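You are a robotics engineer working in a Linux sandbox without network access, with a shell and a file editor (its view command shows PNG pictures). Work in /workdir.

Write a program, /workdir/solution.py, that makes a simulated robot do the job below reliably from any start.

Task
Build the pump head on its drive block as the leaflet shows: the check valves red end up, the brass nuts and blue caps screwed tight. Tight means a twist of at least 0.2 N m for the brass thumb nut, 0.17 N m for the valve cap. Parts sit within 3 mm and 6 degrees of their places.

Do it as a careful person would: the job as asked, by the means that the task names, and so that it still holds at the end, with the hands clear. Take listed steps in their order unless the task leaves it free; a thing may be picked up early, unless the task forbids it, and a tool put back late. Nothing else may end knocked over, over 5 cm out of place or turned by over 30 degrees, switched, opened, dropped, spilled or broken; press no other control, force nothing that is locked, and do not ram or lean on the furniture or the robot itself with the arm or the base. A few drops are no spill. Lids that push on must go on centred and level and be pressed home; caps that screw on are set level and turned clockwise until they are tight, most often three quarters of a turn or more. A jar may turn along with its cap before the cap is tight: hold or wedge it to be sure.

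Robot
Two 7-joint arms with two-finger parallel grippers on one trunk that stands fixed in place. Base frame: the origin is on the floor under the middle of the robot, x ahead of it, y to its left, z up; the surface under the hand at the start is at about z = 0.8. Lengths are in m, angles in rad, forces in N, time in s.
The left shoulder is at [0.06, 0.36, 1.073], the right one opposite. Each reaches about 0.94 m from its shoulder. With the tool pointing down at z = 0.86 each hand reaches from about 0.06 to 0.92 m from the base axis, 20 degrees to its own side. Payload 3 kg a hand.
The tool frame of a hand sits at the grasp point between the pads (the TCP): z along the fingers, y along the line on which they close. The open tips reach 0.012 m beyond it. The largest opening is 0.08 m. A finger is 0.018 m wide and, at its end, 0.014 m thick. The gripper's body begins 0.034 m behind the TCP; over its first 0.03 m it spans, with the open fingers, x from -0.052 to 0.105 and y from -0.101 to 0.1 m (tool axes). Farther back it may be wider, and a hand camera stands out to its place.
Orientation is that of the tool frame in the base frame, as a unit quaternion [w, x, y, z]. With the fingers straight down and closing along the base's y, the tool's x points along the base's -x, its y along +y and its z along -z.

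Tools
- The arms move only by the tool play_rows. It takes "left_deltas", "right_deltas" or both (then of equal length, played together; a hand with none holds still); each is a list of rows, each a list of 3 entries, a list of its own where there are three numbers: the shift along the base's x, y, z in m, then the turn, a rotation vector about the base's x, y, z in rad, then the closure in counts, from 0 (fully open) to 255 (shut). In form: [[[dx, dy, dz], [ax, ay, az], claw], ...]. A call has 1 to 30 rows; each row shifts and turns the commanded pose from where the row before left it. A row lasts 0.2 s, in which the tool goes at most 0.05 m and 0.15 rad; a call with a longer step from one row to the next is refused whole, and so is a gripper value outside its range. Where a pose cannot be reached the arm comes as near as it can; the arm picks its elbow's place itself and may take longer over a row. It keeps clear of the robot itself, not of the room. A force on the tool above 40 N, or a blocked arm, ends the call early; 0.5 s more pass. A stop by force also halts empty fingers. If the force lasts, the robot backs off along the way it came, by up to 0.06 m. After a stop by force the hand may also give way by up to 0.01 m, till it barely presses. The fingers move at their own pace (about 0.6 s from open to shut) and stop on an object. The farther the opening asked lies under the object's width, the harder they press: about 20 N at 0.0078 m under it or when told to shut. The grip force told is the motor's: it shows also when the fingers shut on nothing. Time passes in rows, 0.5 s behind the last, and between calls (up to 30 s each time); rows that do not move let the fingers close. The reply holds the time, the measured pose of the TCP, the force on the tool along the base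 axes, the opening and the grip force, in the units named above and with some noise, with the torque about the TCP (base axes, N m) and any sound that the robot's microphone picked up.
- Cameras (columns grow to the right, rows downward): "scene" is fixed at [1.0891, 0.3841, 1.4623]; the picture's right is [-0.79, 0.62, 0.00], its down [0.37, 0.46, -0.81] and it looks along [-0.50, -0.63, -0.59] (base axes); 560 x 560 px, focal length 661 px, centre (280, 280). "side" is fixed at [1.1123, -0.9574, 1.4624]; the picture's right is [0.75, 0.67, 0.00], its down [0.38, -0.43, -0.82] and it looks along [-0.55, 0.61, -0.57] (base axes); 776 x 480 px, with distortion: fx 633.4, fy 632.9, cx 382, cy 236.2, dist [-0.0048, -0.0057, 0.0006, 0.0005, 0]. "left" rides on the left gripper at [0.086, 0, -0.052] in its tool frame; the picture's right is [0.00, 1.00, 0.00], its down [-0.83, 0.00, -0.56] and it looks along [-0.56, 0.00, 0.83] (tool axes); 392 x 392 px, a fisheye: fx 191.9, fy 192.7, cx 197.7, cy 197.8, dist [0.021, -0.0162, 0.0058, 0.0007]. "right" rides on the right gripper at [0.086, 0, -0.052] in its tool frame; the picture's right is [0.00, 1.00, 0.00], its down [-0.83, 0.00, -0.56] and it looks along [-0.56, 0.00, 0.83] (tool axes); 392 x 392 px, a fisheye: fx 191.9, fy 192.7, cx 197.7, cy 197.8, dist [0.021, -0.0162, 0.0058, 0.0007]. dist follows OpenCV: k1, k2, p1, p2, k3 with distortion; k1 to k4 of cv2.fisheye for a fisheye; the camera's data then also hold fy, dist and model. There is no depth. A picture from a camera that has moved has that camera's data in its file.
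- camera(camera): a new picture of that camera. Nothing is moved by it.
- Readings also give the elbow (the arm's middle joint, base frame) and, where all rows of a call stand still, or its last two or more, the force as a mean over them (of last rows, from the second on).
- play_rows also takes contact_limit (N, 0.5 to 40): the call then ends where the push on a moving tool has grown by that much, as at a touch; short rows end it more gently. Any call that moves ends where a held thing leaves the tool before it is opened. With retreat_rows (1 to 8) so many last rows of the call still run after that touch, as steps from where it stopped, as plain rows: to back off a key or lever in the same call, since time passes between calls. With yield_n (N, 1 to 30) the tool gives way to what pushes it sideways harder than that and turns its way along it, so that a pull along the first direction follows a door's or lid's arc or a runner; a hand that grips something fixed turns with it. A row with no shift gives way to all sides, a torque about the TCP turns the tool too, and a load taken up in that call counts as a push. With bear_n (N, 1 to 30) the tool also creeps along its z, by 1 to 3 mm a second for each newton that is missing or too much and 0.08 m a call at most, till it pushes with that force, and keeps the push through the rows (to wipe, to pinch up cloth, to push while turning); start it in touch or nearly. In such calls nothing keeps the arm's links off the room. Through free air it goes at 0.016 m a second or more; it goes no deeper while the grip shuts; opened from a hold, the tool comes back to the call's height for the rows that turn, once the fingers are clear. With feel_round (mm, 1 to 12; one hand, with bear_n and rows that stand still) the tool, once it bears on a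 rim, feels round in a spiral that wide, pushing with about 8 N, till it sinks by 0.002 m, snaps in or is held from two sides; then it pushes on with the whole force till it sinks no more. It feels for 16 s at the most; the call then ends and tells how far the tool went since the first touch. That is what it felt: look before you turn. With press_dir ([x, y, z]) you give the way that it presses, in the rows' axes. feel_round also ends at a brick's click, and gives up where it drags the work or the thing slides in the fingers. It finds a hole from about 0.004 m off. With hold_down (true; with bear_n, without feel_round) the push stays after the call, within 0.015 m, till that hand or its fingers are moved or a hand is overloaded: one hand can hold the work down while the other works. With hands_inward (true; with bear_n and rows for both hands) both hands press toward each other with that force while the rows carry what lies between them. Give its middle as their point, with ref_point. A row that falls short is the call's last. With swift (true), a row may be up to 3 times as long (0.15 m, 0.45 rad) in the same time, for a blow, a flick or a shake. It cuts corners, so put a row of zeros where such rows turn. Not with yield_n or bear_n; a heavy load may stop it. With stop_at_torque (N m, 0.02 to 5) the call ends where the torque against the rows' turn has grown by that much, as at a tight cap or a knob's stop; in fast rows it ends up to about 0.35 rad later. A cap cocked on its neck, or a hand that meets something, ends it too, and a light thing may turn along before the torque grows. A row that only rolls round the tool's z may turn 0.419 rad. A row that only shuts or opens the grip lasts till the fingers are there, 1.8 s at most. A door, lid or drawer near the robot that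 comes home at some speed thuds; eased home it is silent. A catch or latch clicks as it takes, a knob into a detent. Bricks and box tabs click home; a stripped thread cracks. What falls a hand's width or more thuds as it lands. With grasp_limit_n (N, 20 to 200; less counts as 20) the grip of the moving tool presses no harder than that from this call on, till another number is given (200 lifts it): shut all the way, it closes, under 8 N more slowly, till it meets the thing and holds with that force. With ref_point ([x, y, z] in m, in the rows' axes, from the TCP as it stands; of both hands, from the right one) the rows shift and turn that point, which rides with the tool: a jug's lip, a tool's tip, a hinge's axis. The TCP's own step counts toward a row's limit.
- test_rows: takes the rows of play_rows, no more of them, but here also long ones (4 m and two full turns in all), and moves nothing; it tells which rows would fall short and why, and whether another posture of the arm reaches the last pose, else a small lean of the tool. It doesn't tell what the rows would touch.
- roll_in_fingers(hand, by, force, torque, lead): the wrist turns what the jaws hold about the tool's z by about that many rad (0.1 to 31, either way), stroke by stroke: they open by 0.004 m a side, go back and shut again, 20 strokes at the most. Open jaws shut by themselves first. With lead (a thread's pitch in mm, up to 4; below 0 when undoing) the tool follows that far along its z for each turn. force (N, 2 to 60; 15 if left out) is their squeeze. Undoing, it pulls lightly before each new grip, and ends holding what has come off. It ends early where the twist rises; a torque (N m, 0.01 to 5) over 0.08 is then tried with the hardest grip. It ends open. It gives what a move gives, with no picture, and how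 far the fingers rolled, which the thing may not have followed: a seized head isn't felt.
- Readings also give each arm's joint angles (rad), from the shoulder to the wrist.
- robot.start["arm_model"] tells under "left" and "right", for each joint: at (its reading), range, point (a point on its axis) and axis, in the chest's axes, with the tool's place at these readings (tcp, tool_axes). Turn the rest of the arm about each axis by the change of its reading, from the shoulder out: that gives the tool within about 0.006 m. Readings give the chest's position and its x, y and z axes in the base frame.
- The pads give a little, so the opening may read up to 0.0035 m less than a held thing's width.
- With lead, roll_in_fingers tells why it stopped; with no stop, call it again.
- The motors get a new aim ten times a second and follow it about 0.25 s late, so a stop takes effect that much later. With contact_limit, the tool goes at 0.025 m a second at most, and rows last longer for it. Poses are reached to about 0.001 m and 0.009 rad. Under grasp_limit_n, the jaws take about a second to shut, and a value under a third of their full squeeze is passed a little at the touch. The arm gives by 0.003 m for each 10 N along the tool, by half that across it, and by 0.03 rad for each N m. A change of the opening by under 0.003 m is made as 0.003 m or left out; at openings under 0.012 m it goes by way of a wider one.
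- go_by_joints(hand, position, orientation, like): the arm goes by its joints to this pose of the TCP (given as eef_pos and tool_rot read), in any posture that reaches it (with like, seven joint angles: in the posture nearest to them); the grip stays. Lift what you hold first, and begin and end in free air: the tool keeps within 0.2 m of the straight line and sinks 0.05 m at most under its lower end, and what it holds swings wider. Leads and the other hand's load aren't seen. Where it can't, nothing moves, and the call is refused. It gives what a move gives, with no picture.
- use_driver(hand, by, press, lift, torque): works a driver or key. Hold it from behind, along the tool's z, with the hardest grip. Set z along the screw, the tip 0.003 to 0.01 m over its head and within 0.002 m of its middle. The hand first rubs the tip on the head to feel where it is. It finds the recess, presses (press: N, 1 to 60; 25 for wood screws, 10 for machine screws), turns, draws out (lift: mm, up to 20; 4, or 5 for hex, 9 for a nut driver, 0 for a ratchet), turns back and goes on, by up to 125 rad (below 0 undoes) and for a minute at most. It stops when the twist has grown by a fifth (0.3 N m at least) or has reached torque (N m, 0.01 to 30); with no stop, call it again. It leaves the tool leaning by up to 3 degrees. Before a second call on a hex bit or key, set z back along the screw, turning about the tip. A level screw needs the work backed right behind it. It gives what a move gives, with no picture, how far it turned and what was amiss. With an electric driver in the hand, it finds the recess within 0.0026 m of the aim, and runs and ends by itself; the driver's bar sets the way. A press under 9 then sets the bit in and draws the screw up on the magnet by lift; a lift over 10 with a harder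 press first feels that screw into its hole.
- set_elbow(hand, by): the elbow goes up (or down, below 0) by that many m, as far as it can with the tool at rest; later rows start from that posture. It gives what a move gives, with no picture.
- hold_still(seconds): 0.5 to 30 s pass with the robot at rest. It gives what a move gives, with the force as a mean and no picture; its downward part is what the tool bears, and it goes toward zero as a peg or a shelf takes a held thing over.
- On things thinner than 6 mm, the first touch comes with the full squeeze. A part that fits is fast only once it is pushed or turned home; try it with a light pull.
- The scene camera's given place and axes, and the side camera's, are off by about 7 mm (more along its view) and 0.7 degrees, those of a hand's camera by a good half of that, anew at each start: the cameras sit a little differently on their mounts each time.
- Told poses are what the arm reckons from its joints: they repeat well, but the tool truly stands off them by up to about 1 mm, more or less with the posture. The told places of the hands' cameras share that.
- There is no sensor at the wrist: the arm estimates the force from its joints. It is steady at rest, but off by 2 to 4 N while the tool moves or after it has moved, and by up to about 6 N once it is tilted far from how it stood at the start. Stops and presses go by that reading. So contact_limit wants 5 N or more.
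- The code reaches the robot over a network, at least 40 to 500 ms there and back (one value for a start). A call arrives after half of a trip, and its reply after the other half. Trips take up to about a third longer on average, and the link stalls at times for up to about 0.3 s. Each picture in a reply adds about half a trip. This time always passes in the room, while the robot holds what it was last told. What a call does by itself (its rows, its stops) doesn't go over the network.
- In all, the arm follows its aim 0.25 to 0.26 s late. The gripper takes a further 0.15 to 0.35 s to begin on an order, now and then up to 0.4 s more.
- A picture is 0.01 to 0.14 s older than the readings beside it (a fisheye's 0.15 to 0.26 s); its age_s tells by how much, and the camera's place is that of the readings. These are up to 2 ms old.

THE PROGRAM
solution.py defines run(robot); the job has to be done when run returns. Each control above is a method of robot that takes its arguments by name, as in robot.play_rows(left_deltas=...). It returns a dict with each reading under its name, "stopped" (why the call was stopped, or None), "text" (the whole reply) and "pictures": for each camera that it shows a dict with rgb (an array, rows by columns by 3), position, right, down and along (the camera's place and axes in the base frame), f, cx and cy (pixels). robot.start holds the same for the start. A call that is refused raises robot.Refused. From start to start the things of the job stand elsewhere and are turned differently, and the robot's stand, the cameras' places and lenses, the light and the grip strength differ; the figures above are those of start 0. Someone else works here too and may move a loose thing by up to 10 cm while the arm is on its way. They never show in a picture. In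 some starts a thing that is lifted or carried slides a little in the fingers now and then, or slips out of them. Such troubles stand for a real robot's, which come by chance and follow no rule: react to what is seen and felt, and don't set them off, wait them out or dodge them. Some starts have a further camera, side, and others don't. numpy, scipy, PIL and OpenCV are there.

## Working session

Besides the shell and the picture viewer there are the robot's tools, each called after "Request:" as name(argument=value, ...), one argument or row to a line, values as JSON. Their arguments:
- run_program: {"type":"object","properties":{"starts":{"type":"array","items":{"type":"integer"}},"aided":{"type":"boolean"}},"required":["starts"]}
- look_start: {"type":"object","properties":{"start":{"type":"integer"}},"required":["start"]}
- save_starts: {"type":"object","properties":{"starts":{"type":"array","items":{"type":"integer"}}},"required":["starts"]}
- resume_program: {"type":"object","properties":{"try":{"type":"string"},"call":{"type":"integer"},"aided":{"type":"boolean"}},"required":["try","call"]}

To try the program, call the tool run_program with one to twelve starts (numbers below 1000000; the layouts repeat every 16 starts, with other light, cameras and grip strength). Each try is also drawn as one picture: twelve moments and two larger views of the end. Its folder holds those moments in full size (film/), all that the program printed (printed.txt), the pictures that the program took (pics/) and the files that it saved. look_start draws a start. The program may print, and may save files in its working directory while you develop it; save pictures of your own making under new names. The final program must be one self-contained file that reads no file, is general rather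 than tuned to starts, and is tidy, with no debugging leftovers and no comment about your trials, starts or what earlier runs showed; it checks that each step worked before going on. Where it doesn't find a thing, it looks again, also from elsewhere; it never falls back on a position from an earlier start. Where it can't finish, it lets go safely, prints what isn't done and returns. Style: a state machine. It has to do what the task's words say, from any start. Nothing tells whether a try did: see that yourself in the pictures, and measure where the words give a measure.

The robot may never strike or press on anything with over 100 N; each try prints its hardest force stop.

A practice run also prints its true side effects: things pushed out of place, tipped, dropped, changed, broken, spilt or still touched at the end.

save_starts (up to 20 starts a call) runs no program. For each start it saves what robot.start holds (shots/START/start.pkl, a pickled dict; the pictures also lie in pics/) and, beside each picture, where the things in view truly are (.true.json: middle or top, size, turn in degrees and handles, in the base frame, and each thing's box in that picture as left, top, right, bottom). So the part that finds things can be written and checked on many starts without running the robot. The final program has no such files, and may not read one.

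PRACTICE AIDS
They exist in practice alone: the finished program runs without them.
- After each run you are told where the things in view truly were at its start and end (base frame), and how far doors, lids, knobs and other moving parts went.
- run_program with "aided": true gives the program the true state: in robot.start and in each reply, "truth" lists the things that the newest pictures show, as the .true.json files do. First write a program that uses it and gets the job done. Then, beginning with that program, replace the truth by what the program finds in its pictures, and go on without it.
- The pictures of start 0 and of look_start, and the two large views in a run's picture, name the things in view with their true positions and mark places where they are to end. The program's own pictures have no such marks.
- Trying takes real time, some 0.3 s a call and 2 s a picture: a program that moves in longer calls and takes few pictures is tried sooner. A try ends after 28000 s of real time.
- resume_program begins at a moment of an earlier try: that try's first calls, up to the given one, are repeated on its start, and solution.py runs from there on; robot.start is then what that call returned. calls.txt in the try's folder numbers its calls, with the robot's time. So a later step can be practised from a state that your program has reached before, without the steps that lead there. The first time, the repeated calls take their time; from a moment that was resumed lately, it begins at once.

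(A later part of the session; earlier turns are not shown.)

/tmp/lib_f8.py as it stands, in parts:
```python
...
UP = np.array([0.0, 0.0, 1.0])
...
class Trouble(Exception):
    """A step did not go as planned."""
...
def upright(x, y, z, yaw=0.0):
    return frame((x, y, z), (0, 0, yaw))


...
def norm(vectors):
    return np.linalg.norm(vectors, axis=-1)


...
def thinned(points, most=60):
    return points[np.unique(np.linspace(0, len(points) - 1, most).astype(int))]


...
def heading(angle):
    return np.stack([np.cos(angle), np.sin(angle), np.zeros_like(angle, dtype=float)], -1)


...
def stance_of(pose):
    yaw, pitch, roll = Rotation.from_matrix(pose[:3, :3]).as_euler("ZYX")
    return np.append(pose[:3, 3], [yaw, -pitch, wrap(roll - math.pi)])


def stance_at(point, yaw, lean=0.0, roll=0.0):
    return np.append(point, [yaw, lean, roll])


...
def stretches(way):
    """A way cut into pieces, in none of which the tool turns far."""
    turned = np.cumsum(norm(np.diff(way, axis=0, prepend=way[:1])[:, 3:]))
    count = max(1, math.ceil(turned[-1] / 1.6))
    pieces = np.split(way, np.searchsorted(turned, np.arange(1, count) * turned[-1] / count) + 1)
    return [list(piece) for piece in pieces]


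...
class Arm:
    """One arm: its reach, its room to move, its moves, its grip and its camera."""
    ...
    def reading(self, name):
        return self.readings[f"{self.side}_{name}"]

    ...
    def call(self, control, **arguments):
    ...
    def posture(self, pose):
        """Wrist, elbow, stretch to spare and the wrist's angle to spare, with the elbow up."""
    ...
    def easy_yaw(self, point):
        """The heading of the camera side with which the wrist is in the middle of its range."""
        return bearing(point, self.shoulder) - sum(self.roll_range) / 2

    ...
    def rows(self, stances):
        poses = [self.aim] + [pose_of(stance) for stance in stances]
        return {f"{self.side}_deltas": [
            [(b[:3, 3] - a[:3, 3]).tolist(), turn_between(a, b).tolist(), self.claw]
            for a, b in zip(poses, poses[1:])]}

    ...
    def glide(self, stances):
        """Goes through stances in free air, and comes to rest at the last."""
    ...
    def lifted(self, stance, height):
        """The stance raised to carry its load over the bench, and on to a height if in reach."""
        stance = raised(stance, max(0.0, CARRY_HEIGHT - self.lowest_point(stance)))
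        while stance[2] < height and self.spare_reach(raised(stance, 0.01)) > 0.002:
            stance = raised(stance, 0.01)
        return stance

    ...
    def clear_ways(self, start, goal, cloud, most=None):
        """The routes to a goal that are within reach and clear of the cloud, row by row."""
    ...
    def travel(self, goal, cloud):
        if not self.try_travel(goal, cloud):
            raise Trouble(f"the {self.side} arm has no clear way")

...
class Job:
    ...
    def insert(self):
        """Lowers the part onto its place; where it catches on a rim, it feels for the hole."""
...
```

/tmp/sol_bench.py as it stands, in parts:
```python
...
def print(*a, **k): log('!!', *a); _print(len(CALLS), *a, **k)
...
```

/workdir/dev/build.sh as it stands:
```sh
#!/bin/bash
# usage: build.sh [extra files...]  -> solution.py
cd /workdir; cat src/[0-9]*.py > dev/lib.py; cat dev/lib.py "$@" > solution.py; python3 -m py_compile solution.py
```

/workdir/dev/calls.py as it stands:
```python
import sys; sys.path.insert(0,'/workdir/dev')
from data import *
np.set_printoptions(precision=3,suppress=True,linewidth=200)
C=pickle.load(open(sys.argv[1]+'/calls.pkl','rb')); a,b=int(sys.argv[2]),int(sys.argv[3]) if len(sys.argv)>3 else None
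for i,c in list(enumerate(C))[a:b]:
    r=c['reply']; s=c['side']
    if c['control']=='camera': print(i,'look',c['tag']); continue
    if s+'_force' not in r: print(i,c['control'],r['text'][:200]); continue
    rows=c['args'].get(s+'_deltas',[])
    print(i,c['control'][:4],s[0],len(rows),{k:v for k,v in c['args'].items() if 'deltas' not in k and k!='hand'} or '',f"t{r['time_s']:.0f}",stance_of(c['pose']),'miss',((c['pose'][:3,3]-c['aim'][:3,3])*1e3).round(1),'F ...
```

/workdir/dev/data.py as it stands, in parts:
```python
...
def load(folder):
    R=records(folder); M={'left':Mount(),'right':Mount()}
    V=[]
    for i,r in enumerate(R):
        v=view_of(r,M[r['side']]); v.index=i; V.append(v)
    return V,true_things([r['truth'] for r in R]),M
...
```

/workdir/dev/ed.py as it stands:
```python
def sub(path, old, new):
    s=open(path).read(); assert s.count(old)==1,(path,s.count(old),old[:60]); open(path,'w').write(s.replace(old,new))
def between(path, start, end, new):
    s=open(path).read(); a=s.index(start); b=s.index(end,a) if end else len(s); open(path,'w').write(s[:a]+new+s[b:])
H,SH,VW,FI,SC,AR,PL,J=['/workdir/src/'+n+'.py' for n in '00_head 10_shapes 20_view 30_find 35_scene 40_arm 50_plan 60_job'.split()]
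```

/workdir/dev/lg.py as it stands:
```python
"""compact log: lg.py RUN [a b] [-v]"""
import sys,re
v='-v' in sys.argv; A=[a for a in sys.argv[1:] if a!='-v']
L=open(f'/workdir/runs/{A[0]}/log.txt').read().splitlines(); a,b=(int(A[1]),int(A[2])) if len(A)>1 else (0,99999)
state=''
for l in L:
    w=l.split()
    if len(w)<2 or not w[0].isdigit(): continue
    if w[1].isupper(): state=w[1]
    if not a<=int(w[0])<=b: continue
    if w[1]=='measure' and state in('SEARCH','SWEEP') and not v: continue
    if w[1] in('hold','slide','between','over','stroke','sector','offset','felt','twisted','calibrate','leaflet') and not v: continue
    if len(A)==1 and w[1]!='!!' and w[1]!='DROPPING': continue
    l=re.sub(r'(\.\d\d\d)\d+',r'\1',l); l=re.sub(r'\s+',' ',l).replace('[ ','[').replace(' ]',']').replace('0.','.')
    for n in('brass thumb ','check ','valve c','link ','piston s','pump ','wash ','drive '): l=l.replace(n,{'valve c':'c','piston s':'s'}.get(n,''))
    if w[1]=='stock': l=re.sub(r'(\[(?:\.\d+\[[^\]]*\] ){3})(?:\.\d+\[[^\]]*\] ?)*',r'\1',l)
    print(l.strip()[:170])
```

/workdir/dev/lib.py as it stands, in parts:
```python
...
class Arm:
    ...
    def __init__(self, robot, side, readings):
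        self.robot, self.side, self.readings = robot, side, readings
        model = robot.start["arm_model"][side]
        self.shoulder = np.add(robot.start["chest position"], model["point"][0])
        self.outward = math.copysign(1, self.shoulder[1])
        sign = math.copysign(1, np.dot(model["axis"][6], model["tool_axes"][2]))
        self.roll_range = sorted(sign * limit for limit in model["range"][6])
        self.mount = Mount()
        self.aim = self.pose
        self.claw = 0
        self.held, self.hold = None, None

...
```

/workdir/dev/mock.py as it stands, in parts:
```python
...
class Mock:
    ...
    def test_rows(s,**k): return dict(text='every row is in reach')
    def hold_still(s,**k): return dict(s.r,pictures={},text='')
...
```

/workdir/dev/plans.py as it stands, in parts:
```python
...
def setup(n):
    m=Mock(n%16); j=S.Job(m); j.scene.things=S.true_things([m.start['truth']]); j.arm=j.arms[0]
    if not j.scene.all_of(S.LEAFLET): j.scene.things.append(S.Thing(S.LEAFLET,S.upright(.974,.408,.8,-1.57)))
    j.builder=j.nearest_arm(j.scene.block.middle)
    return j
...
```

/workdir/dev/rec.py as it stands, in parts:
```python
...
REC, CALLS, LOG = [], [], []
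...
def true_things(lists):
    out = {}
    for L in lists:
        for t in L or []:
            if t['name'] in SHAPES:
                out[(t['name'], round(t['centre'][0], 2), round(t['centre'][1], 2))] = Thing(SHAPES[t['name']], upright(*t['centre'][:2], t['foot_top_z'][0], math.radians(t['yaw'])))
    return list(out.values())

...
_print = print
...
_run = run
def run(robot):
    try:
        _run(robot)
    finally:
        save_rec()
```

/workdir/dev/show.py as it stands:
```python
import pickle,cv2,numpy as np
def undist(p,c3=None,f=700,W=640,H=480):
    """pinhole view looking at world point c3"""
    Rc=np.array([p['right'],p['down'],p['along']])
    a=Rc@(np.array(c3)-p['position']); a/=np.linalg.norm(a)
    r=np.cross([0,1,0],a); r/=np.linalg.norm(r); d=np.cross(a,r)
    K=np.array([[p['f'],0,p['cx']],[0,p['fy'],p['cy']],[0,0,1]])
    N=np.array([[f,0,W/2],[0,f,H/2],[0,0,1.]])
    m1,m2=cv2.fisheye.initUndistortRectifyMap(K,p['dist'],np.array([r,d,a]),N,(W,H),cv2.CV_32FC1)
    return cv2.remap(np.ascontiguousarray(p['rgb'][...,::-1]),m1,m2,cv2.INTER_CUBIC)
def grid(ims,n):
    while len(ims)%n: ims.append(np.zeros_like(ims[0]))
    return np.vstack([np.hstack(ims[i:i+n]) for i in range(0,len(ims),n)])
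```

```bash
cd /workdir && cat > /tmp/e.py <<'EOF'
import sys; sys.path.insert(0,'/workdir/dev')
from ed import *
between(AR,'    def try_travel(','    def travel(','''    def go_toward(self, goal, cloud, whatever=False):
        """Follows a clear way to a stance, till the shoulder turns over.  Tells whether there was one."""
        for way in itertools.islice(self.clear_ways(self.stance, goal, cloud), 12):
            if "every row is in reach" in self.robot.test_rows(**self.rows(thinned(np.array(way), 30)))["text"]:
                for stretch in stretches(way):
                    self.glide(stretch)
                    self.lift_elbow()
                    if self.is_wound and not whatever:
                        break
                return True
        return False

    def try_travel(self, goal, cloud):
        """Goes to a stance by a clear way.  Tells whether there was one."""
        for _ in range(2):
            if self.is_wound:
                self.unwind(cloud)
            if not self.go_toward(goal, cloud):
                return False
            if not self.is_wound:
                return True
        return False

    def lift_elbow(self):
        """Brings the elbow back up where it has swung aside."""
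        sag = self.posture(self.pose)[1][2] - self.reading("elbow")[2]
        if sag > 0.03:
            self.call("set_elbow", hand=self.side, by=float(sag))

    @property
    def is_wound(self):
        """Whether the shoulder has turned over, which keeps the elbow from rising."""
        return abs(self.reading("joint angles")[2]) > 1.7

    def unwind(self, cloud):
        """Turns the shoulder back, high up where the upper arm stands upright."""
        point = self.shoulder + 0.57 * heading(-0.2 * self.outward) + 0.1 * UP
        rest = stance_at(point, self.easy_yaw(point))
        for stance in (self.lifted(self.stance, rest[2]), rest):
            self.go_toward(stance, cloud, True)
        if norm(self.stance[:3] - point) > 0.02:
            raise Trouble(f"the {self.side} arm has no way to unwind")
        first, _, third, *others = self.reading("joint angles")
        self.call("go_by_joints", hand=self.side, position=self.reading("eef_pos"),
                  orientation=self.reading("tool_rot"), like=[first + third, 0.0, 0.0, *others])
        self.aim = self.pose

''')
EOF
python3 /tmp/e.py; cat dev/skip.py | head -40; python3 - <<'EOF'
import pickle,re
for run,idx in (('029_start49',216),('029_start55',781)):
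    C=pickle.load(open(f'/workdir/runs/{run}/calls.pkl','rb')); t=C[idx-1]['reply'].get('time_s') or C[idx-2]['reply'].get('time_s'); print(run,t,C[idx-1]['control'])
    for l in open(f'/workdir/runs/{run}/calls.txt'):
        if abs(float(l.split()[1])-t)<.3: print(l.strip())
EOF
```

```text
_choose = Job.choose
def choose(self):
    while self.steps and not self.arm.held and not (self.part and self.part.fitted):
        self.fitting, self.x = self.steps[0]
        if self.loose_parts() and self.tries < 9: break
        print('DEV skip', self.fitting.shape.name); self.steps.pop(0); self.part, self.tries = None, 0
    return _choose(self)
Job.choose = choose
029_start49 398.4 set_elbow
287 398.4 s set_elbow
288 398.6 s camera
029_start55 1356.6 play_rows
921 1356.6 s play_rows
```

```bash
cd /workdir && python3 - <<'EOF'
import pickle
m=pickle.load(open('/workdir/shots/1/start.pkl','rb'))['arm_model']
open('/tmp/x.py','w').write('MODEL='+repr(m)+'''
def run(robot):
    print(list(robot.start))
    robot.start.setdefault("arm_model", MODEL); robot.start.setdefault("chest position", [0,0,1.073])
    r = dict(robot.start); r.update(robot.hold_still(seconds=0.5))
    arms = [Arm(robot, s, r) for s in ("left", "right")]
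    arm = max(arms, key=lambda a: abs(a.reading("joint angles")[2]))
    things = true_things([arms[1].call("camera", camera="scene").get("truth")])
    cloud = np.vstack([t.cloud() for t in things]); print([t.shape.name for t in things])
    goal = stance_at((.895,.037,.872),-.262,.7) if arm.side == "left" else stance_at((.82,-.42,.881),3.955)
    try:
        print(arm.try_travel(goal, cloud))
    finally:
        for c in CALLS:
            q = c["reply"].get(arm.side + "_joint angles")
            if q: _print(c["control"], c["reply"]["time_s"], stance_of(c["pose"]).round(2), np.round(q, 2), c["reply"][arm.side + "_elbow"], c["reply"]["text"][:150] if c["control"] == "go_by_joints" else "")
''')
EOF
dev/build.sh dev/rec.py /tmp/x.py
```

```text
(no output)
```

Request:
resume_program(
  try="029_start49",
  call=287,
  aided=true,
)

```text
start 49: the program crashed; ended at 400 s after 2 calls; force stops 0; side effects: none; picture: runs/030_start49/film.png
truly, at the start (base frame, m): pump drive block middle [0.665, -0.298, 0.852], turned -67.0 degrees; wash plate middle [0.819, -0.367, 0.809], turned 91.0 degrees; pump head middle [0.612, -0.525, 0.821], turned 67.0 degrees; piston middle [0.535, -0.092, 0.839], turned 124.0 degrees; piston seal middle [0.899, 0.037, 0.804], turned 69.0 degrees; check valve middle [0.827, -0.142, 0.812], turned 143.0 degrees; piston middle [0.51, -0.054, 0.839], turned 124.0 degrees; piston seal middle [0.927, -0.228, 0.804], turned 151.0 degrees; check valve middle [0.547, 0.198, 0.812], turned 43.0 degrees; link capillary middle [0.673, 0.132, 0.823], turned -164.0 degrees; brass thumb nut middle [0.727, -0.111, 0.808], turned 102.0 degrees; valve cap middle [0.902, 0.141, 0.813], turned -106.0 degrees; brass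 thumb nut middle [0.61, -0.035, 0.808], turned 127.0 degrees; valve cap middle [0.835, -0.22, 0.813], turned 128.0 degrees; leaflet middle [0.434, -0.412, 0.933], turned 89.0 degrees; piston holder middle [0.493, -0.029, 0.81], turned 124.0 degrees
truly, at the end (base frame, m): pump drive block middle [0.665, -0.298, 0.852], turned -67.0 degrees; wash plate middle [0.665, -0.298, 0.859], turned 113.0 degrees; pump head middle [0.612, -0.525, 0.821], turned 67.0 degrees; piston middle [0.675, -0.321, 0.859], turned 103.0 degrees; piston seal middle [0.899, 0.037, 0.804], turned 69.0 degrees; check valve middle [0.827, -0.142, 0.812], turned 143.0 degrees; piston middle [0.655, -0.275, 0.859], turned 98.0 degrees; piston seal middle [0.927, -0.228, 0.804], turned 151.0 degrees; check valve middle [0.547, 0.198, 0.812], turned 43.0 degrees; link capillary middle [0.673, 0.132, 0.823], turned -164.0 degrees; brass thumb nut middle [0.727, -0.111, 0.808], turned 102.0 degrees; valve cap middle [0.902, 0.141, 0.813], turned -106.0 degrees; brass thumb nut middle [0.61, -0.035, 0.808], turned 127.0 degrees; valve cap middle [0.835, -0.22, 0.813], turned 128.0 degrees; check valve holder middle [0.7, 0.01, 0.807], turned 90.0 degrees; leaflet middle [0.434, -0.412, 0.933], turned 89.0 degrees
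0 ['stopped', 'text', 'time_s', 'left_eef_pos', 'left_tool_rot', 'left_force', 'left_ft_torque', 'left_grip_width', 'left_gripper_force', 'left_joint angles', 'left_elbow', 'left hand out of reach, approached as far as the arm can', 'right_eef_pos', 'right_tool_rot', 'right_force', 'right_ft_torque', 'right_grip_width', 'right_gripper_force', 'right_joint angles', 'right_elbow', 'chest position', 'chest axes', 'truth', 'pictures', 'arm_model']
Traceback (most recent call last):
  File "solution.py", line 2535, in run
    things = true_things([arms[1].call("camera", camera="scene").get("truth")])
                          ~~~~~~~~~~~~^^^^^^^^^^^^^^^^^^^^^^^^^^
  File "solution.py", line 2437, in _rec_call
    picture = dict(reply["pictures"][self.side])
                   ~~~~~~~~~~~~~~~~~^^^^^^^^^^^
KeyError: 'right'
```

```bash
cd /workdir && sed -i 's/arms\[1\].call("camera", camera="scene")/robot.camera(camera="scene")/' /tmp/x.py && dev/build.sh dev/rec.py /tmp/x.py
```

```text
(no output)
```

Request:
resume_program(
  try="029_start49",
  call=287,
  aided=true,
)

```text
start 49: the program ran to its end; ended at 420 s after 22 calls; force stops 0; side effects: none; picture: runs/031_start49/film.png
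truly, at the start (base frame, m): pump drive block middle [0.665, -0.298, 0.852], turned -67.0 degrees; wash plate middle [0.819, -0.367, 0.809], turned 91.0 degrees; pump head middle [0.612, -0.525, 0.821], turned 67.0 degrees; piston middle [0.535, -0.092, 0.839], turned 124.0 degrees; piston seal middle [0.899, 0.037, 0.804], turned 69.0 degrees; check valve middle [0.827, -0.142, 0.812], turned 143.0 degrees; piston middle [0.51, -0.054, 0.839], turned 124.0 degrees; piston seal middle [0.927, -0.228, 0.804], turned 151.0 degrees; check valve middle [0.547, 0.198, 0.812], turned 43.0 degrees; link capillary middle [0.673, 0.132, 0.823], turned -164.0 degrees; brass thumb nut middle [0.727, -0.111, 0.808], turned 102.0 degrees; valve cap middle [0.902, 0.141, 0.813], turned -106.0 degrees; brass thumb nut middle [0.61, -0.035, 0.808], turned 127.0 degrees; valve cap middle [0.835, -0.22, 0.813], turned 128.0 degrees; leaflet middle [0.434, -0.412, 0.933], turned 89.0 degrees; piston holder middle [0.493, -0.029, 0.81], turned 124.0 degrees
truly, at the end (base frame, m): pump drive block middle [0.665, -0.298, 0.852], turned -67.0 degrees; wash plate middle [0.665, -0.298, 0.859], turned 113.0 degrees; pump head middle [0.612, -0.525, 0.821], turned 67.0 degrees; piston middle [0.675, -0.321, 0.859], turned 103.0 degrees; piston seal middle [0.899, 0.037, 0.804], turned 69.0 degrees; check valve middle [0.827, -0.142, 0.812], turned 143.0 degrees; piston middle [0.655, -0.275, 0.859], turned 98.0 degrees; piston seal middle [0.927, -0.228, 0.804], turned 151.0 degrees; check valve middle [0.547, 0.198, 0.812], turned 43.0 degrees; link capillary middle [0.673, 0.132, 0.823], turned -164.0 degrees; brass thumb nut middle [0.727, -0.111, 0.808], turned 102.0 degrees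; valve cap middle [0.902, 0.141, 0.813], turned -106.0 degrees; brass thumb nut middle [0.61, -0.035, 0.808], turned 127.0 degrees; valve cap middle [0.835, -0.22, 0.813], turned 128.0 degrees; check valve holder middle [0.7, 0.01, 0.807], turned 90.0 degrees; leaflet middle [0.434, -0.412, 0.933], turned 89.0 degrees
0 ['stopped', 'text', 'time_s', 'left_eef_pos', 'left_tool_rot', 'left_force', 'left_ft_torque', 'left_grip_width', 'left_gripper_force', 'left_joint angles', 'left_elbow', 'left hand out of reach, approached as far as the arm can', 'right_eef_pos', 'right_tool_rot', 'right_force', 'right_ft_torque', 'right_grip_width', 'right_gripper_force', 'right_joint angles', 'right_elbow', 'chest position', 'chest axes', 'truth', 'pictures', 'arm_model']
0 ['drive block', 'wash plate', 'pump head', 'piston', 'piston seal', 'check valve', 'piston', 'piston seal', 'check valve', 'link capillary', 'brass thumb nut', 'valve cap', 'brass thumb nut', 'valve cap', 'valve holder', 'leaflet']
6 True
play_rows 405.4 [0.72 0.14 1.03 1.01 0.34 0.  ] [ 2.64 -1.05 -1.69  1.49 -1.36  1.64 -1.19] [0.3451, 0.4211, 1.221] 
set_elbow 406.8 [0.72 0.14 1.03 1.01 0.34 0.  ] [ 2.8  -0.7  -2.13  1.52 -0.94  1.34 -1.3 ] [0.3061, 0.3731, 1.2871] 
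play_rows 409.9 [ 0.62  0.25  1.17  2.16  0.   -0.  ] [ 1.95 -0.13 -1.69  1.78 -0.14  1.35 -0.69] [0.1551, 0.377, 1.385] 
go_by_joints 413.6 [ 0.62  0.25  1.17  2.15 -0.   -0.  ] [ 0.22  0.02 -0.02  1.78 -0.    1.34 -0.79] [0.1458, 0.3429, 1.3879] time_s: 413.6
left_eef_pos: [0.6179, 0.2479, 1.1726]
left_tool_rot: [0.001, 0.474, 0.88, 0.001]
left_force: [2.0, 0.8, 0.5]
left_ft_torque: [-0.27, 0.
play_rows 416.8 [ 0.77  0.13  1.01  0.81  0.39 -0.01] [ 0.26  0.62  0.17  1.4  -0.54  1.04 -1.69] [0.2981, 0.2829, 1.2841] 
play_rows 420.0 [ 0.89  0.04  0.87 -0.26  0.71 -0.  ] [ 0.18  1.26  0.36  0.87 -0.76  0.4  -2.62] [0.3738, 0.2751, 1.0971]
```

Request:
resume_program(
  try="029_start55",
  call=921,
  aided=true,
)

```text
start 55: the program ran to its end; ended at 1381 s after 11 calls; force stops 0; side effects: none; picture: runs/032_start55/film.png
truly, at the start (base frame, m): pump drive block middle [0.727, -0.25, 0.852], turned -166.0 degrees; wash plate middle [0.639, -0.625, 0.809], turned -154.0 degrees; pump head middle [0.676, -0.466, 0.821], turned 58.0 degrees; piston middle [0.543, -0.051, 0.839], turned 93.0 degrees; piston seal middle [0.609, 0.004, 0.804], turned 15.0 degrees; check valve middle [0.595, -0.101, 0.812], turned 44.0 degrees; piston middle [0.541, -0.006, 0.839], turned 93.0 degrees; piston seal middle [0.58, -0.154, 0.804], turned -80.0 degrees; check valve middle [0.906, -0.089, 0.812], turned 130.0 degrees; link capillary middle [0.751, -0.024, 0.823], turned 4.0 degrees; brass thumb nut middle [0.573, -0.194, 0.808], turned -108.0 degrees; valve cap middle [0.401, 0.033, 0.813], turned 47.0 degrees; brass thumb nut middle [0.748, -0.068, 0.808], turned 147.0 degrees; valve cap middle [0.632, 0.057, 0.813], turned -30.0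 degrees; piston holder middle [0.539, 0.024, 0.81], turned 93.0 degrees; leaflet middle [0.44, -0.523, 0.933], turned 90.0 degrees
truly, at the end (base frame, m): pump drive block middle [0.726, -0.25, 0.852], turned -166.0 degrees; wash plate middle [0.726, -0.249, 0.859], turned -166.0 degrees; pump head middle [0.726, -0.25, 0.889], turned 14.0 degrees; piston middle [0.702, -0.256, 0.859], turned 74.0 degrees; piston seal middle [0.75, -0.244, 0.872], turned 0.0 degrees; check valve middle [0.82, -0.42, 0.812], turned -46.0 degrees; piston middle [0.751, -0.244, 0.859], turned 73.0 degrees; piston seal middle [0.702, -0.256, 0.872], turned -80.0 degrees; check valve middle [0.906, -0.089, 0.812], turned 130.0 degrees; link capillary middle [0.751, -0.024, 0.823], turned 4.0 degrees; brass thumb nut middle [0.66, -0.266, 0.904], turned -175.0 degrees; valve cap middle [0.401, 0.033, 0.813], turned 47.0 degrees; brass thumb nut middle [0.792, -0.234, 0.904], turned 95.0 degrees; valve cap middle [0.632, 0.057, 0.813], turned -30.0 degrees; check valve holder middle [0.65, -0.09, 0.807], turned 90.0 degrees; leaflet middle [0.44, -0.523, 0.933], turned 90.0 degrees
0 ['stopped', 'text', 'time_s', 'left_eef_pos', 'left_tool_rot', 'left_force', 'left_mean force', 'left_ft_torque', 'left_grip_width', 'left_gripper_force', 'left_joint angles', 'left_elbow', 'right_eef_pos', 'right_tool_rot', 'right_force', 'right_mean force', 'right_ft_torque', 'right_grip_width', 'right_gripper_force', 'right_joint angles', 'right_elbow', "right joints allow a turn about the tool's z of", 'chest position', 'chest axes', 'truth', 'pictures', 'arm_model']
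0 ['drive block', 'wash plate', 'pump head', 'piston', 'piston seal', 'check valve', 'piston', 'piston seal', 'check valve', 'link capillary', 'brass thumb nut', 'valve cap', 'brass thumb nut', 'valve cap', 'leaflet', 'valve holder']
6 True
play_rows 1362.7 [ 0.81 -0.43  1.18  1.07  1.04  0.  ] [ 2.27 -0.66 -2.28  1.34  0.57  1.05  1.63] [0.261, -0.5011, 1.288] 
play_rows 1367.5 [ 0.68 -0.3   1.04  2.22  0.65  0.01] [ 2.47 -0.68 -2.3   1.43  0.06  1.57  1.04] [0.2882, -0.4628, 1.2829] 
play_rows 1370.3 [ 0.65 -0.27  1.11 -3.04  0.3   0.  ] [ 2.47 -0.55 -2.06  1.47 -0.39  1.7   0.32] [0.26, -0.426, 1.3221] 
play_rows 1373.2 [ 0.62 -0.25  1.17 -2.15  0.    0.  ] [ 1.94 -0.36 -1.54  1.76 -0.37  1.4  -0.53] [0.1759, -0.4319, 1.3699] 
go_by_joints 1377.2 [ 0.62 -0.25  1.17 -2.15  0.    0.01] [ 0.3   0.02 -0.1   1.78 -0.    1.34 -0.79] [0.147, -0.3419, 1.3871] time_s: 1377.2
left_eef_pos: [0.4605, 0.5485, 1.1804]
left_tool_rot: [0.001, 0.0, 1.0, -0.001]
left_force: [-0.9, -1.1, 0.0]
left_ft_torque: [0.21, -0
play_rows 1380.9 [ 0.82 -0.42  0.88 -2.33 -0.   -0.01] [ 0.02  0.92 -0.15  1.17  0.14  1.07 -0.96] [0.36, -0.367, 1.201]
```

```bash
cd /workdir && cat > /tmp/a.py <<'EOF'
import pickle,sys,glob,numpy as np
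sys.path.insert(0,'/workdir/dev')
from data import *
np.set_printoptions(precision=2,suppress=True,linewidth=200)
for d in sorted(glob.glob('/workdir/runs/029_*'))+sorted(glob.glob('/workdir/runs/028_*')):
    C=pickle.load(open(d+'/calls.pkl','rb')); out=[]; 
    for i,c in enumerate(C[:-1]):
        s=c['side']; q=c['reply'].get(s+'_joint angles')
        if q is None or C[i+1]['control']=='set_elbow' or c['control']=='camera': continue
        if abs(q[2])>1.2: out.append((i,c['tag'][:3],round(q[2],1),round(q[1],1)))
    print(d[-11:],len(out),out[:6], 'set_elbow',sum(c['control']=='set_elbow' for c in C))
EOF
python3 /tmp/a.py
```

```text
029_start49 115 [(75, 'swe', -1.6, 0.2), (76, 'swe', -2.2, 0.7), (78, 'swe', -2.7, 0.4), (208, 'app', -2.1, -0.1), (210, 'app', -2.5, -0.5), (212, 'app', -2.2, -1.3)] set_elbow 83
029_start50 0 [] set_elbow 0
029_start51 19 [(270, 'set', -1.5, 0.8), (277, 'app', -2.3, 0.4), (278, 'app', -2.4, 0.6), (279, 'app', -2.5, 0.5), (319, 'app', -2.5, 0.5), (321, 'app', -2.4, -0.8)] set_elbow 9
029_start55 41 [(775, 'set', -2.2, -0.6), (777, 'set', -2.7, -1.0), (778, 'set', -2.4, -1.1), (779, 'set', -2.4, -1.1), (780, 'set', -2.4, -1.0), (781, 'app', -2.4, -1.0)] set_elbow 3
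029_start56 0 [] set_elbow 2
029_start57 0 [] set_elbow 1
029_start58 0 [] set_elbow 0
029_start59 0 [] set_elbow 1
029_start60 0 [] set_elbow 0
029_start61 0 [] set_elbow 1
029_start62 0 [] set_elbow 0
029_start63 0 [] set_elbow 0
028_start32 0 [] set_elbow 1
028_start33 7 [(693, 'app', -1.6, -0.8), (694, 'app', -1.6, -1.1), (695, 'rec', -1.5, -1.0), (697, 'sea', -1.8, -0.6), (700, 'sea', -1.8, -1.0), (702, 'rec', -1.7, -1.0)] set_elbow 6
028_start35 4 [(581, 'sea', 1.4, 0.1), (1513, 'app', -2.0, -0.4), (1515, 'app', -1.4, -0.2), (1517, 'app', -1.6, -0.2)] set_elbow 5
028_start36 5 [(161, 'set', 1.2, 1.3), (162, 'set', 1.2, 1.4), (163, 'fin', 1.2, 1.4), (164, 'fin', 1.2, 1.4), (168, 'fin', 1.2, 1.2)] set_elbow 2
028_start37 168 [(383, 'mov', -1.2, 0.5), (384, 'mov', -1.6, 0.9), (385, 'mov', -2.0, 0.9), (387, 'mov', -2.6, 0.4), (389, 'mov', -2.4, -0.1), (391, 'mov', -2.6, 0.6)] set_elbow 51
028_start38 4 [(892, 'swe', 1.5, -0.7), (893, 'swe', 1.4, -0.9), (952, 'swe', 1.7, -0.3), (954, 'swe', 1.4, -0.2)] set_elbow 7
028_start40 39 [(201, 'exa', 2.3, -0.2), (203, 'exa', 2.5, -0.3), (204, 'exa', 2.5, -0.3), (206, 'exa', 2.3, -0.3), (209, 'exa', 2.3, -0.2), (212, 'app', 2.5, 0.5)] set_elbow 15
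028_start42 1 [(628, 'exa', 1.2, 0.2)] set_elbow 5
028_start43 137 [(227, 'exa', 1.3, 1.0), (228, 'exa', 1.3, 1.1), (351, 'swe', 1.5, -0.6), (352, 'swe', 1.4, -0.8), (354, 'swe', 1.3, -0.2), (377, 'swe', 1.3, -0.0)] set_elbow 38
028_start45 5 [(276, 'exa', 1.4, 1.1), (680, 'exa', -2.3, -0.4), (682, 'exa', -2.1, -0.4), (684, 'exa', -2.3, -0.3), (688, 'app', -2.5, 0.5)] set_elbow 8
028_start46 20 [(469, 'swe', 1.6, -0.6), (470, 'swe', 1.4, -0.8), (472, 'swe', 1.2, -0.2), (476, 'swe', 1.4, 0.3), (477, 'swe', 1.8, 0.8), (479, 'swe', 2.5, 0.2)] set_elbow 9
028_start47 0 [] set_elbow 6
```

```bash
cd /workdir && python3 dev/lg.py 029_start51 160 200 -v | cut -c1-200;  python3 dev/lg.py 029_start51 425 450 -v; python3 dev/lg.py 029_start51 650 715 -v
```

```text
162 measure block [. .1 .1] merit .64 [#57 #58 #59] <true [.2 1.1 -.6] z.8 yaw108 tilt0>
162 seated .579 [-.000 .000 -.000] [#57 #58 #59] <true [-.2 1.3 -1.] z.826 yaw59 tilt0>
162 PLAN t279 plate@[.932 -.281 .8]/15.5
162 APPROACH t279 plate@[.932 -.281 .8]/15.5 right [.895 -.292 .821 .271 .58 .] spot (array([.82, -.34, .8]), .0, array([.78, -.33, .82, -.25, .58, .]))
170 measure plate [. -.1 .7] merit .82 [#60 #61 #62] <true [.8 .9 -.7] z.8 yaw15 tilt0>
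170 PICK t298 plate@[.932 -.281 .8]/15.4
174 !! pick: something is in the way of the plate
174 RECOVER t306 plate@[.932 -.281 .8]/15.4
175 SEARCH t308 plate@[.932 -.281 .8]/15.4
187 measure plate [.1 -.1 .3] merit .81 [#64 #65 #66 #67] <true [.7 1. -.3] z.8 yaw15 tilt0>
187 measure nut [-.1 -.3 -.5] merit .78 [#64 #65 #66 #67] <true [.2 1.5 -.] z.8 yaw-14 tilt0>
187 PLAN t320 plate@[.932 -.282 .8]/15.4
187 APPROACH t320 plate@[.932 -.282 .8]/15.4 right [.895 -.292 .821 3.411 -.58 .] spot (array([.82, -.34, .8]), .0, array([.79, -.37, .82, -2.35, -.58, .]))
195 measure plate [-.6 -.6 .2] merit .71 [#68 #69 #70] <true [1.3 1.5 -.2] z.8 yaw15 tilt0>
195 PICK t341 plate@[.931 -.282 .8]/15.4
426 measure nut [-.8 -.1 .2] merit .80 [#131 #132 #133] <true [.9 .1 -.7] z.8 yaw-159 tilt0>
426 PICK t693 nut@[.476 -.126 .8]/.0
434 between sup .71 #134 <true [.9 .1 -.5] z.8 yaw-159 tilt0>
437 hold [.03 -. .2] sup .73 w .024 [#135] <true [.4 .1 .] z.826 yaw-159 tilt0>
437 slide .73 [-.9 -. .7] [. -.1 .]
437 SET_DOWN t706 nut@[.476 -.126 .825]/-.1 right [.474 -.123 .817 -1.047 .58 .] spot (array([.48, -.02, .8]), .0, array([.48, -.02, .82, -1.05, .58, -.]))
437 !! set_down: the right arm has no clear way
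437 RECOVER t706 nut@[.476 -.126 .825]/-.1
437 SET_DOWN t706 nut@[.476 -.126 .825]/-.1 right [.474 -.123 .817 -1.047 .58 .] spot (array([.44, .02, .8]), .0, array([.44, .02, .82, -1.05, .58, -.]))
441 PLAN t720 nut@[.44 .02 .8]/-.1
441 APPROACH t720 nut@[.44 .02 .8]/-.1 right [.44 .02 .816 4.711 . .] spot None
448 measure nut [.6 .2 -.4] merit .79 [#136 #137 #138] <true [.4 .8 -.1] z.8 yaw-159 tilt0>
448 PICK t731 nut@[.440 .020 .8]/-.1
655 measure block [-.4 -.7 .] merit .76 [#148 #149 #150] <true [1.4 .4 -.5] z.8 yaw107 tilt0>
655 seated .772 [.000 -.000 -.000] [#148 #149 #150] <true [1.2 .3 -.3] z.896 yaw126 tilt0>
655 PLAN t1026 nut@[.861 -.191 .8]/.0
655 APPROACH t1026 nut@[.861 -.191 .8]/.0 right [.859 -.191 .816 -.262 .35 .] spot (array([.8 , -.18, .8]), .0, array([.8 , -.18, .82, -.52, .35, -.]))
662 measure nut [-. .2 -.3] merit .81 [#151 #152 #153] <true [.3 1.3 -.2] z.8 yaw-14 tilt0>
662 PICK t1041 nut@[.861 -.191 .8]/.0
665 !! pick: something is in the way of the nut
665 RECOVER t1046 nut@[.861 -.191 .8]/.0
667 SEARCH t1049 nut@[.861 -.191 .8]/.0
678 measure cap [-.2 -.1 .3] merit .74 [#155 #156 #157 #158] <true [-. .6 -.3] z.8 yaw73 tilt0>
678 measure cap [-.5 -. -.3] merit .75 [#155 #156 #157 #158] <true [1. 1.1 .3] z.8 yaw-104 tilt0>
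678 measure nut [-. .1 -.2] merit .83 [#155 #156 #157 #158] <true [.3 1.3 -.3] z.8 yaw-14 tilt0>
678 PLAN t1061 nut@[.861 -.191 .8]/.0
678 APPROACH t1061 nut@[.861 -.191 .8]/.0 right [.859 -.191 .816 . .35 .] spot (array([.8 , -.18, .8]), .0, array([.8 , -.18, .82, . , .35, .]))
684 measure nut [.1 -. -.4] merit .81 [#159 #160 #161] <true [.2 1.3 -.1] z.8 yaw-14 tilt0>
684 PICK t1071 nut@[.861 -.191 .8]/.0
689 !! pick: something is in the way of the nut
689 RECOVER t1085 nut@[.861 -.191 .8]/.0
690 SEARCH t1087 nut@[.861 -.191 .8]/.0
701 measure cap [. -.2 .] merit .73 [#163 #164 #165 #166] <true [-.1 .7 -.] z.8 yaw73 tilt0>
701 measure cap [-. -.1 -.4] merit .73 [#163 #164 #165 #166] <true [1. 1.3 .4] z.8 yaw-104 tilt0>
701 measure nut [. . -.2] merit .82 [#163 #164 #165 #166] <true [.2 1.3 -.3] z.8 yaw-14 tilt0>
701 PLAN t1098 nut@[.861 -.191 .8]/.0
701 APPROACH t1098 nut@[.861 -.191 .8]/.0 right [.86 -.192 .816 .262 .35 .] spot (array([.8 , -.18, .8]), .0, array([.8 , -.18, .82, .26, .35, -.]))
708 measure nut [-.3 .3 -.6] merit .76 [#167 #168 #169] <true [.5 1. .1] z.8 yaw-14 tilt0>
708 PICK t1110 nut@[.861 -.191 .8]/.0
715 between sup .47 #170 <true [.5 1. -.5] z.8 yaw-14 tilt0>
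```

```bash
cd /workdir && sed -i 's/\[2\]) > 1.7$/[2]) > 1.6/' src/40_arm.py && python3 dev/calls.py runs/029_start51 168 175 q | cut -c1-330;  python3 dev/calls.py runs/029_start51 660 667 q | cut -c1-330; python3 dev/calls.py runs/029_start51 684 690 q | cut -c1-330;  python3 dev/calls.py runs/029_start51 708 717 q | cut -c1-330; python3 /tmp/a.py >/dev/null; python3 - <<'EOF'
import pickle
C=pickle.load(open('/workdir/runs/029_start51/calls.pkl','rb'))
for i in (172,173,663,664,686,687,688): print(i,C[i]['reply']['stopped'], C[i]['reply']['right_elbow'], [ (t['centre'],t['yaw']) for t in C[i]['reply'].get('truth',[]) if t['name']=='leaflet'])
EOF
```

```text
168 play r 5  t298 [ 0.895 -0.292  0.875  0.265  0.581  0.002] miss [ 16.  -57.9  -0.8] F [-0.7, -2.4, -1.1] w 0.0799 q [-0.27  1.03  0.45  1.29 -0.52  0.35 -3.1 ] 
169 look approach
170 play r 1  t300 [ 0.895 -0.292  0.875  0.265  0.581  0.002] miss [ 0.   0.1 -0.8] F [-0.7, -2.4, -0.9] w 0.0393 q [-0.27  1.03  0.45  1.29 -0.52  0.35 -3.1 ] 
171 play r 3  t302 [ 0.895 -0.292  0.86   0.265  0.581  0.002] miss [  0.    0.1 -15.8] F [0.3, -0.8, -1.2] w 0.0393 q [-0.26  1.06  0.44  1.28 -0.52  0.33 -3.09] 
172 play r 9 {'contact_limit': 7} t304 [ 0.897 -0.292  0.835  0.267  0.589 -0.004] miss [  2.5  -0.  -26.3] F [-1.0, -1.9, -0.5] w 0.0393 q [-0.24  1.12  0.42  1.24 -0.54  0.3  -3.09] stopped in row 9 (right hand): the arm was blocked (forearm on something outside); the com
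173 play r 7 {'contact_limit': 7} t306 [ 0.899 -0.292  0.836  0.264  0.599 -0.006] miss [1.8 0.3 1.6] F [-2.1, -1.0, -0.9] w 0.0393 q [-0.24  1.12  0.42  1.24 -0.54  0.29 -3.08] stopped in row 6 (right hand): the arm was blocked (forearm on something outside); the com
174 play r 6  t308 [ 0.899 -0.293  0.893  0.261  0.598 -0.003] miss [-0.3 -0.9 57.3] F [0.0, -1.8, -1.9] w 0.0393 q [-0.28  1.01  0.47  1.29 -0.53  0.35 -3.08] 
660 play r 9  t1041 [ 0.86  -0.192  0.87  -0.264  0.353 -0.004] miss [68.3 22.4 -0.9] F [-1.0, -1.1, -1.3] w 0.0799 q [-0.11  1.05  0.55  1.16 -0.86  0.83 -2.23] 
661 look approach
662 play r 1  t1043 [ 0.86  -0.192  0.87  -0.264  0.353 -0.004] miss [ 0.  -0.7 -0.8] F [-1.1, -1.2, -1.4] w 0.0429 q [-0.11  1.05  0.55  1.16 -0.86  0.83 -2.23] 
663 play r 3  t1044 [ 0.859 -0.191  0.855 -0.264  0.353 -0.004] miss [ -0.4  -0.3 -15.8] F [-1.8, -2.4, 0.3] w 0.0429 q [-0.11  1.08  0.53  1.15 -0.87  0.81 -2.22] 
664 play r 9 {'contact_limit': 7} t1046 [ 0.86  -0.193  0.82  -0.267  0.358 -0.003] miss [  0.5  -2.2 -36.5] F [0.8, -2.2, -2.0] w 0.0429 q [-0.09  1.14  0.5   1.12 -0.88  0.77 -2.21] 
665 play r 6  t1048 [ 0.859 -0.191  0.871 -0.264  0.353 -0.004] miss [-0.6  2.  51.1] F [-1.7, -2.0, -2.1] w 0.0429 q [-0.12  1.06  0.57  1.15 -0.88  0.84 -2.22] 
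666 play r 3  t1049 [ 0.86  -0.193  0.875 -0.264  0.353 -0.004] miss [ 0.7 -2.2  3.9] F [-1.2, -0.9, -3.0] w 0.0429 q [-0.13  1.05  0.57  1.15 -0.88  0.84 -2.23] 
684 play r 1  t1073 [ 0.86  -0.192  0.871 -0.002  0.348  0.002] miss [ 0.4 -0.5  0.2] F [-0.9, -2.4, -1.2] w 0.0429 q [-0.19  1.07  0.63  1.19 -0.85  0.77 -2.52] 
685 play r 3  t1074 [ 0.86  -0.191  0.856 -0.002  0.35   0.002] miss [  0.2  -0.  -15. ] F [-1.0, -3.0, -1.0] w 0.0429 q [-0.18  1.09  0.61  1.18 -0.86  0.75 -2.51] 
686 play r 9 {'contact_limit': 7} t1077 [ 0.866 -0.195  0.842 -0.006  0.362 -0.001] miss [  6.4  -3.4 -14.5] F [-0.9, -1.3, -1.5] w 0.0429 q [-0.17  1.13  0.59  1.15 -0.87  0.73 -2.51] stopped in row 9 (right hand): the arm was blocked (forearm on something outside); the com
687 play r 14 {'contact_limit': 7} t1082 [ 0.864 -0.192  0.836  0.005  0.368 -0.003] miss [-1.5  2.4 -5.3] F [-0.7, -1.7, -0.9] w 0.0429 q [-0.16  1.13  0.58  1.16 -0.87  0.71 -2.51] stopped in row 14 (right hand): the arm was blocked (forearm on something outside); the co
688 play r 11 {'contact_limit': 7} t1085 [ 0.867 -0.193  0.839  0.006  0.372 -0.009] miss [ 2.2 -1.   2.8] F [-1.0, -2.0, -1.9] w 0.0429 q [-0.15  1.13  0.57  1.15 -0.87  0.71 -2.52] stopped in row 11 (right hand): the arm was blocked (forearm on something outside); the co
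689 play r 6  t1087 [ 0.866 -0.193  0.893  0.008  0.37  -0.01 ] miss [-0.6  0.3 54.3] F [-1.4, -1.6, -0.9] w 0.0429 q [-0.18  1.03  0.61  1.18 -0.83  0.78 -2.54] 
708 play r 1  t1112 [ 0.859 -0.191  0.87   0.261  0.351  0.001] miss [-0.6  0.7 -1. ] F [-1.3, -2.6, -0.8] w 0.0429 q [-0.04  0.98  0.34  1.25 -0.4   0.63 -3.  ] 
709 play r 3  t1113 [ 0.859 -0.191  0.855  0.261  0.351  0.001] miss [ -0.4   0.9 -16.2] F [-0.9, 0.3, -0.3] w 0.0429 q [-0.03  1.    0.33  1.24 -0.4   0.61 -3.  ] 
710 play r 9 {'contact_limit': 7} t1116 [ 0.859 -0.191  0.816  0.261  0.351  0.001] miss [ -0.1   0.6 -40.4] F [-2.6, -0.5, -0.4] w 0.0429 q [-0.02  1.08  0.32  1.2  -0.42  0.56 -3.  ] 
711 play r 1  t1116 [ 0.859 -0.191  0.816  0.261  0.351  0.001] miss [-0.4  0.7 -0.6] F [-2.9, -0.5, -0.3] w 0.0429 q [-0.02  1.08  0.32  1.2  -0.42  0.56 -2.99] 
712 play r 2  t1117 [ 0.86  -0.192  0.816  0.267  0.351 -0.   ] miss [ 0.8 -0.5  0. ] F [-1.1, -0.6, -0.9] w 0.0429 q [-0.02  1.08  0.32  1.2  -0.42  0.57 -3.  ] 
713 play r 2  t1118 [ 0.859 -0.192  0.816  0.259  0.351  0.001] miss [-0.6 -0.4  0.3] F [-1.0, -1.7, -1.6] w 0.0429 q [-0.02  1.08  0.32  1.21 -0.42  0.56 -2.99] 
714 look pick
715 play r 1  t1120 [ 0.859 -0.192  0.816  0.259  0.351  0.001] miss [-0.2 -0.4 -0.2] F [-1.1, -1.8, -1.6] w 0.0251 q [-0.02  1.08  0.32  1.21 -0.42  0.56 -2.99] 
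716 play r 4  t1121 [ 0.859 -0.192  0.841  0.259  0.351 -0.001] miss [-0.5 -0.1 25. ] F [-1.7, -2.4, -1.7] w 0.0251 q [-0.03  1.03  0.33  1.23 -0.42  0.59 -2.99] 
172 stopped in row 9 (right hand): the arm was blocked (forearm on something outside); the commanded pose is now the measured one [0.3761, -0.404, 1.144] []
173 stopped in row 6 (right hand): the arm was blocked (forearm on something outside); the commanded pose is now the measured one [0.3758, -0.403, 1.1429] []
663 None [0.374, -0.3511, 1.1608] []
664 None [0.3801, -0.3479, 1.139] []
686 stopped in row 9 (right hand): the arm was blocked (forearm on something outside); the commanded pose is now the measured one [0.378, -0.3659, 1.147] []
687 stopped in row 14 (right hand): the arm was blocked (forearm on something outside); the commanded pose is now the measured one [0.378, -0.365, 1.1458] []
688 stopped in row 11 (right hand): the arm was blocked (forearm on something outside); the commanded pose is now the measured one [0.3779, -0.364, 1.1459] []
```

```bash
cd /workdir && dev/build.sh dev/rec.py && cat > /tmp/a.py <<'EOF'
import pickle,sys,glob,numpy as np
sys.path.insert(0,'/workdir/dev')
from plans import *
np.set_printoptions(precision=3,suppress=True,linewidth=200)
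j=setup(3); A={a.side:a for a in j.arms}
C=pickle.load(open('/workdir/runs/029_start51/calls.pkl','rb'))
for i in (168,171,172,660,663,664,684,686,708,710):
    c=C[i]; print(i,A['right'].posture(c['pose'])[1],c['reply']['right_elbow'],np.round(c['reply']['right_joint angles'],2))
# all low elbows
rows=[]
for d in sorted(glob.glob('/workdir/runs/029_*')):
    C=pickle.load(open(d+'/calls.pkl','rb'))
    for i,c in enumerate(C):
        e=c['reply'].get(c['side']+'_elbow')
        if e and c['control']!='camera':
            m=A[c['side']].posture(c['pose'])[1]; rows.append((m[2],m[2]-e[2],abs(c['reply'][c['side']+'_joint angles'][2])))
            if c['control']=='set_elbow' and abs(rows[-1][2])<1.3:
                print(d[-7:],i,'by',round(c['args']['by'],3),'sag after',round(rows[-1][1],3),'next',[round(float(A[c['side']].posture(k['pose'])[1][2]-k['reply'][c['side']+'_elbow'][2]),3) for k in C[i+1:i+7] if k['side']==c['side'] and k['control']!='camera'])
rows=np.array(rows); rows=rows[rows[:,2]<1.3]
for lo,hi in ((1,1.15),(1.15,1.2),(1.2,1.25),(1.25,1.3),(1.3,1.5)):
    r=rows[(rows[:,0]>lo)&(rows[:,0]<hi)]; print(lo,len(r),np.percentile(r[:,1],[1,10,50,90,99]))
EOF
timeout 300 python3 /tmp/a.py
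```

```text
168 [ 0.365 -0.338  1.188] [0.368, -0.4071, 1.172] [-0.27  1.03  0.45  1.29 -0.52  0.35 -3.1 ]
171 [ 0.368 -0.337  1.179] [0.371, -0.4058, 1.1631] [-0.26  1.06  0.44  1.28 -0.52  0.33 -3.09]
172 [ 0.374 -0.336  1.159] [0.3761, -0.404, 1.144] [-0.24  1.12  0.42  1.24 -0.54  0.3  -3.09]
660 [ 0.358 -0.288  1.186] [0.3719, -0.3531, 1.1681] [-0.11  1.05  0.55  1.16 -0.86  0.83 -2.23]
663 [ 0.36  -0.288  1.179] [0.374, -0.3511, 1.1608] [-0.11  1.08  0.53  1.15 -0.87  0.81 -2.22]
664 [ 0.367 -0.287  1.157] [0.3801, -0.3479, 1.139] [-0.09  1.14  0.5   1.12 -0.88  0.77 -2.21]
684 [ 0.357 -0.294  1.192] [0.3721, -0.371, 1.1669] [-0.19  1.07  0.63  1.19 -0.85  0.77 -2.52]
686 [ 0.365 -0.294  1.17 ] [0.378, -0.3659, 1.147] [-0.17  1.13  0.59  1.15 -0.87  0.73 -2.51]
708 [ 0.357 -0.298  1.193] [0.366, -0.343, 1.1861] [-0.04  0.98  0.34  1.25 -0.4   0.63 -3.  ]
710 [ 0.368 -0.296  1.161] [0.3761, -0.34, 1.154] [-0.02  1.08  0.32  1.2  -0.42  0.56 -3.  ]
start51 253 by 0.039 sag after 0.005 next [0.009, 0.009, 0.009]
start51 272 by 0.155 sag after 0.101 next [0.115, 0.115, 0.109, 0.209, 0.015, 0.026]
start51 344 by 0.034 sag after 0.005 next []
start51 702 by 0.03 sag after 0.008 next [0.008, 0.007, 0.007]
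start55 819 by 0.223 sag after 0.007 next []
start56 46 by 0.033 sag after 0.007 next [0.007, 0.0, 0.0]
start56 797 by 0.03 sag after 0.004 next []
start57 596 by 0.031 sag after 0.006 next [-0.001, -0.001, -0.001]
start59 45 by 0.032 sag after 0.004 next [0.003, -0.0, 0.001]
start61 45 by 0.038 sag after 0.004 next [0.004, 0.0, 0.002]
1 170 [-0.001  0.     0.003  0.008  0.017]
1.15 890 [-0.001 -0.     0.002  0.007  0.021]
1.2 880 [-0.001 -0.     0.001  0.007  0.019]
1.25 1354 [-0.001 -0.     0.001  0.009  0.019]
1.3 8514 [-0.001 -0.     0.     0.004  0.022]
```

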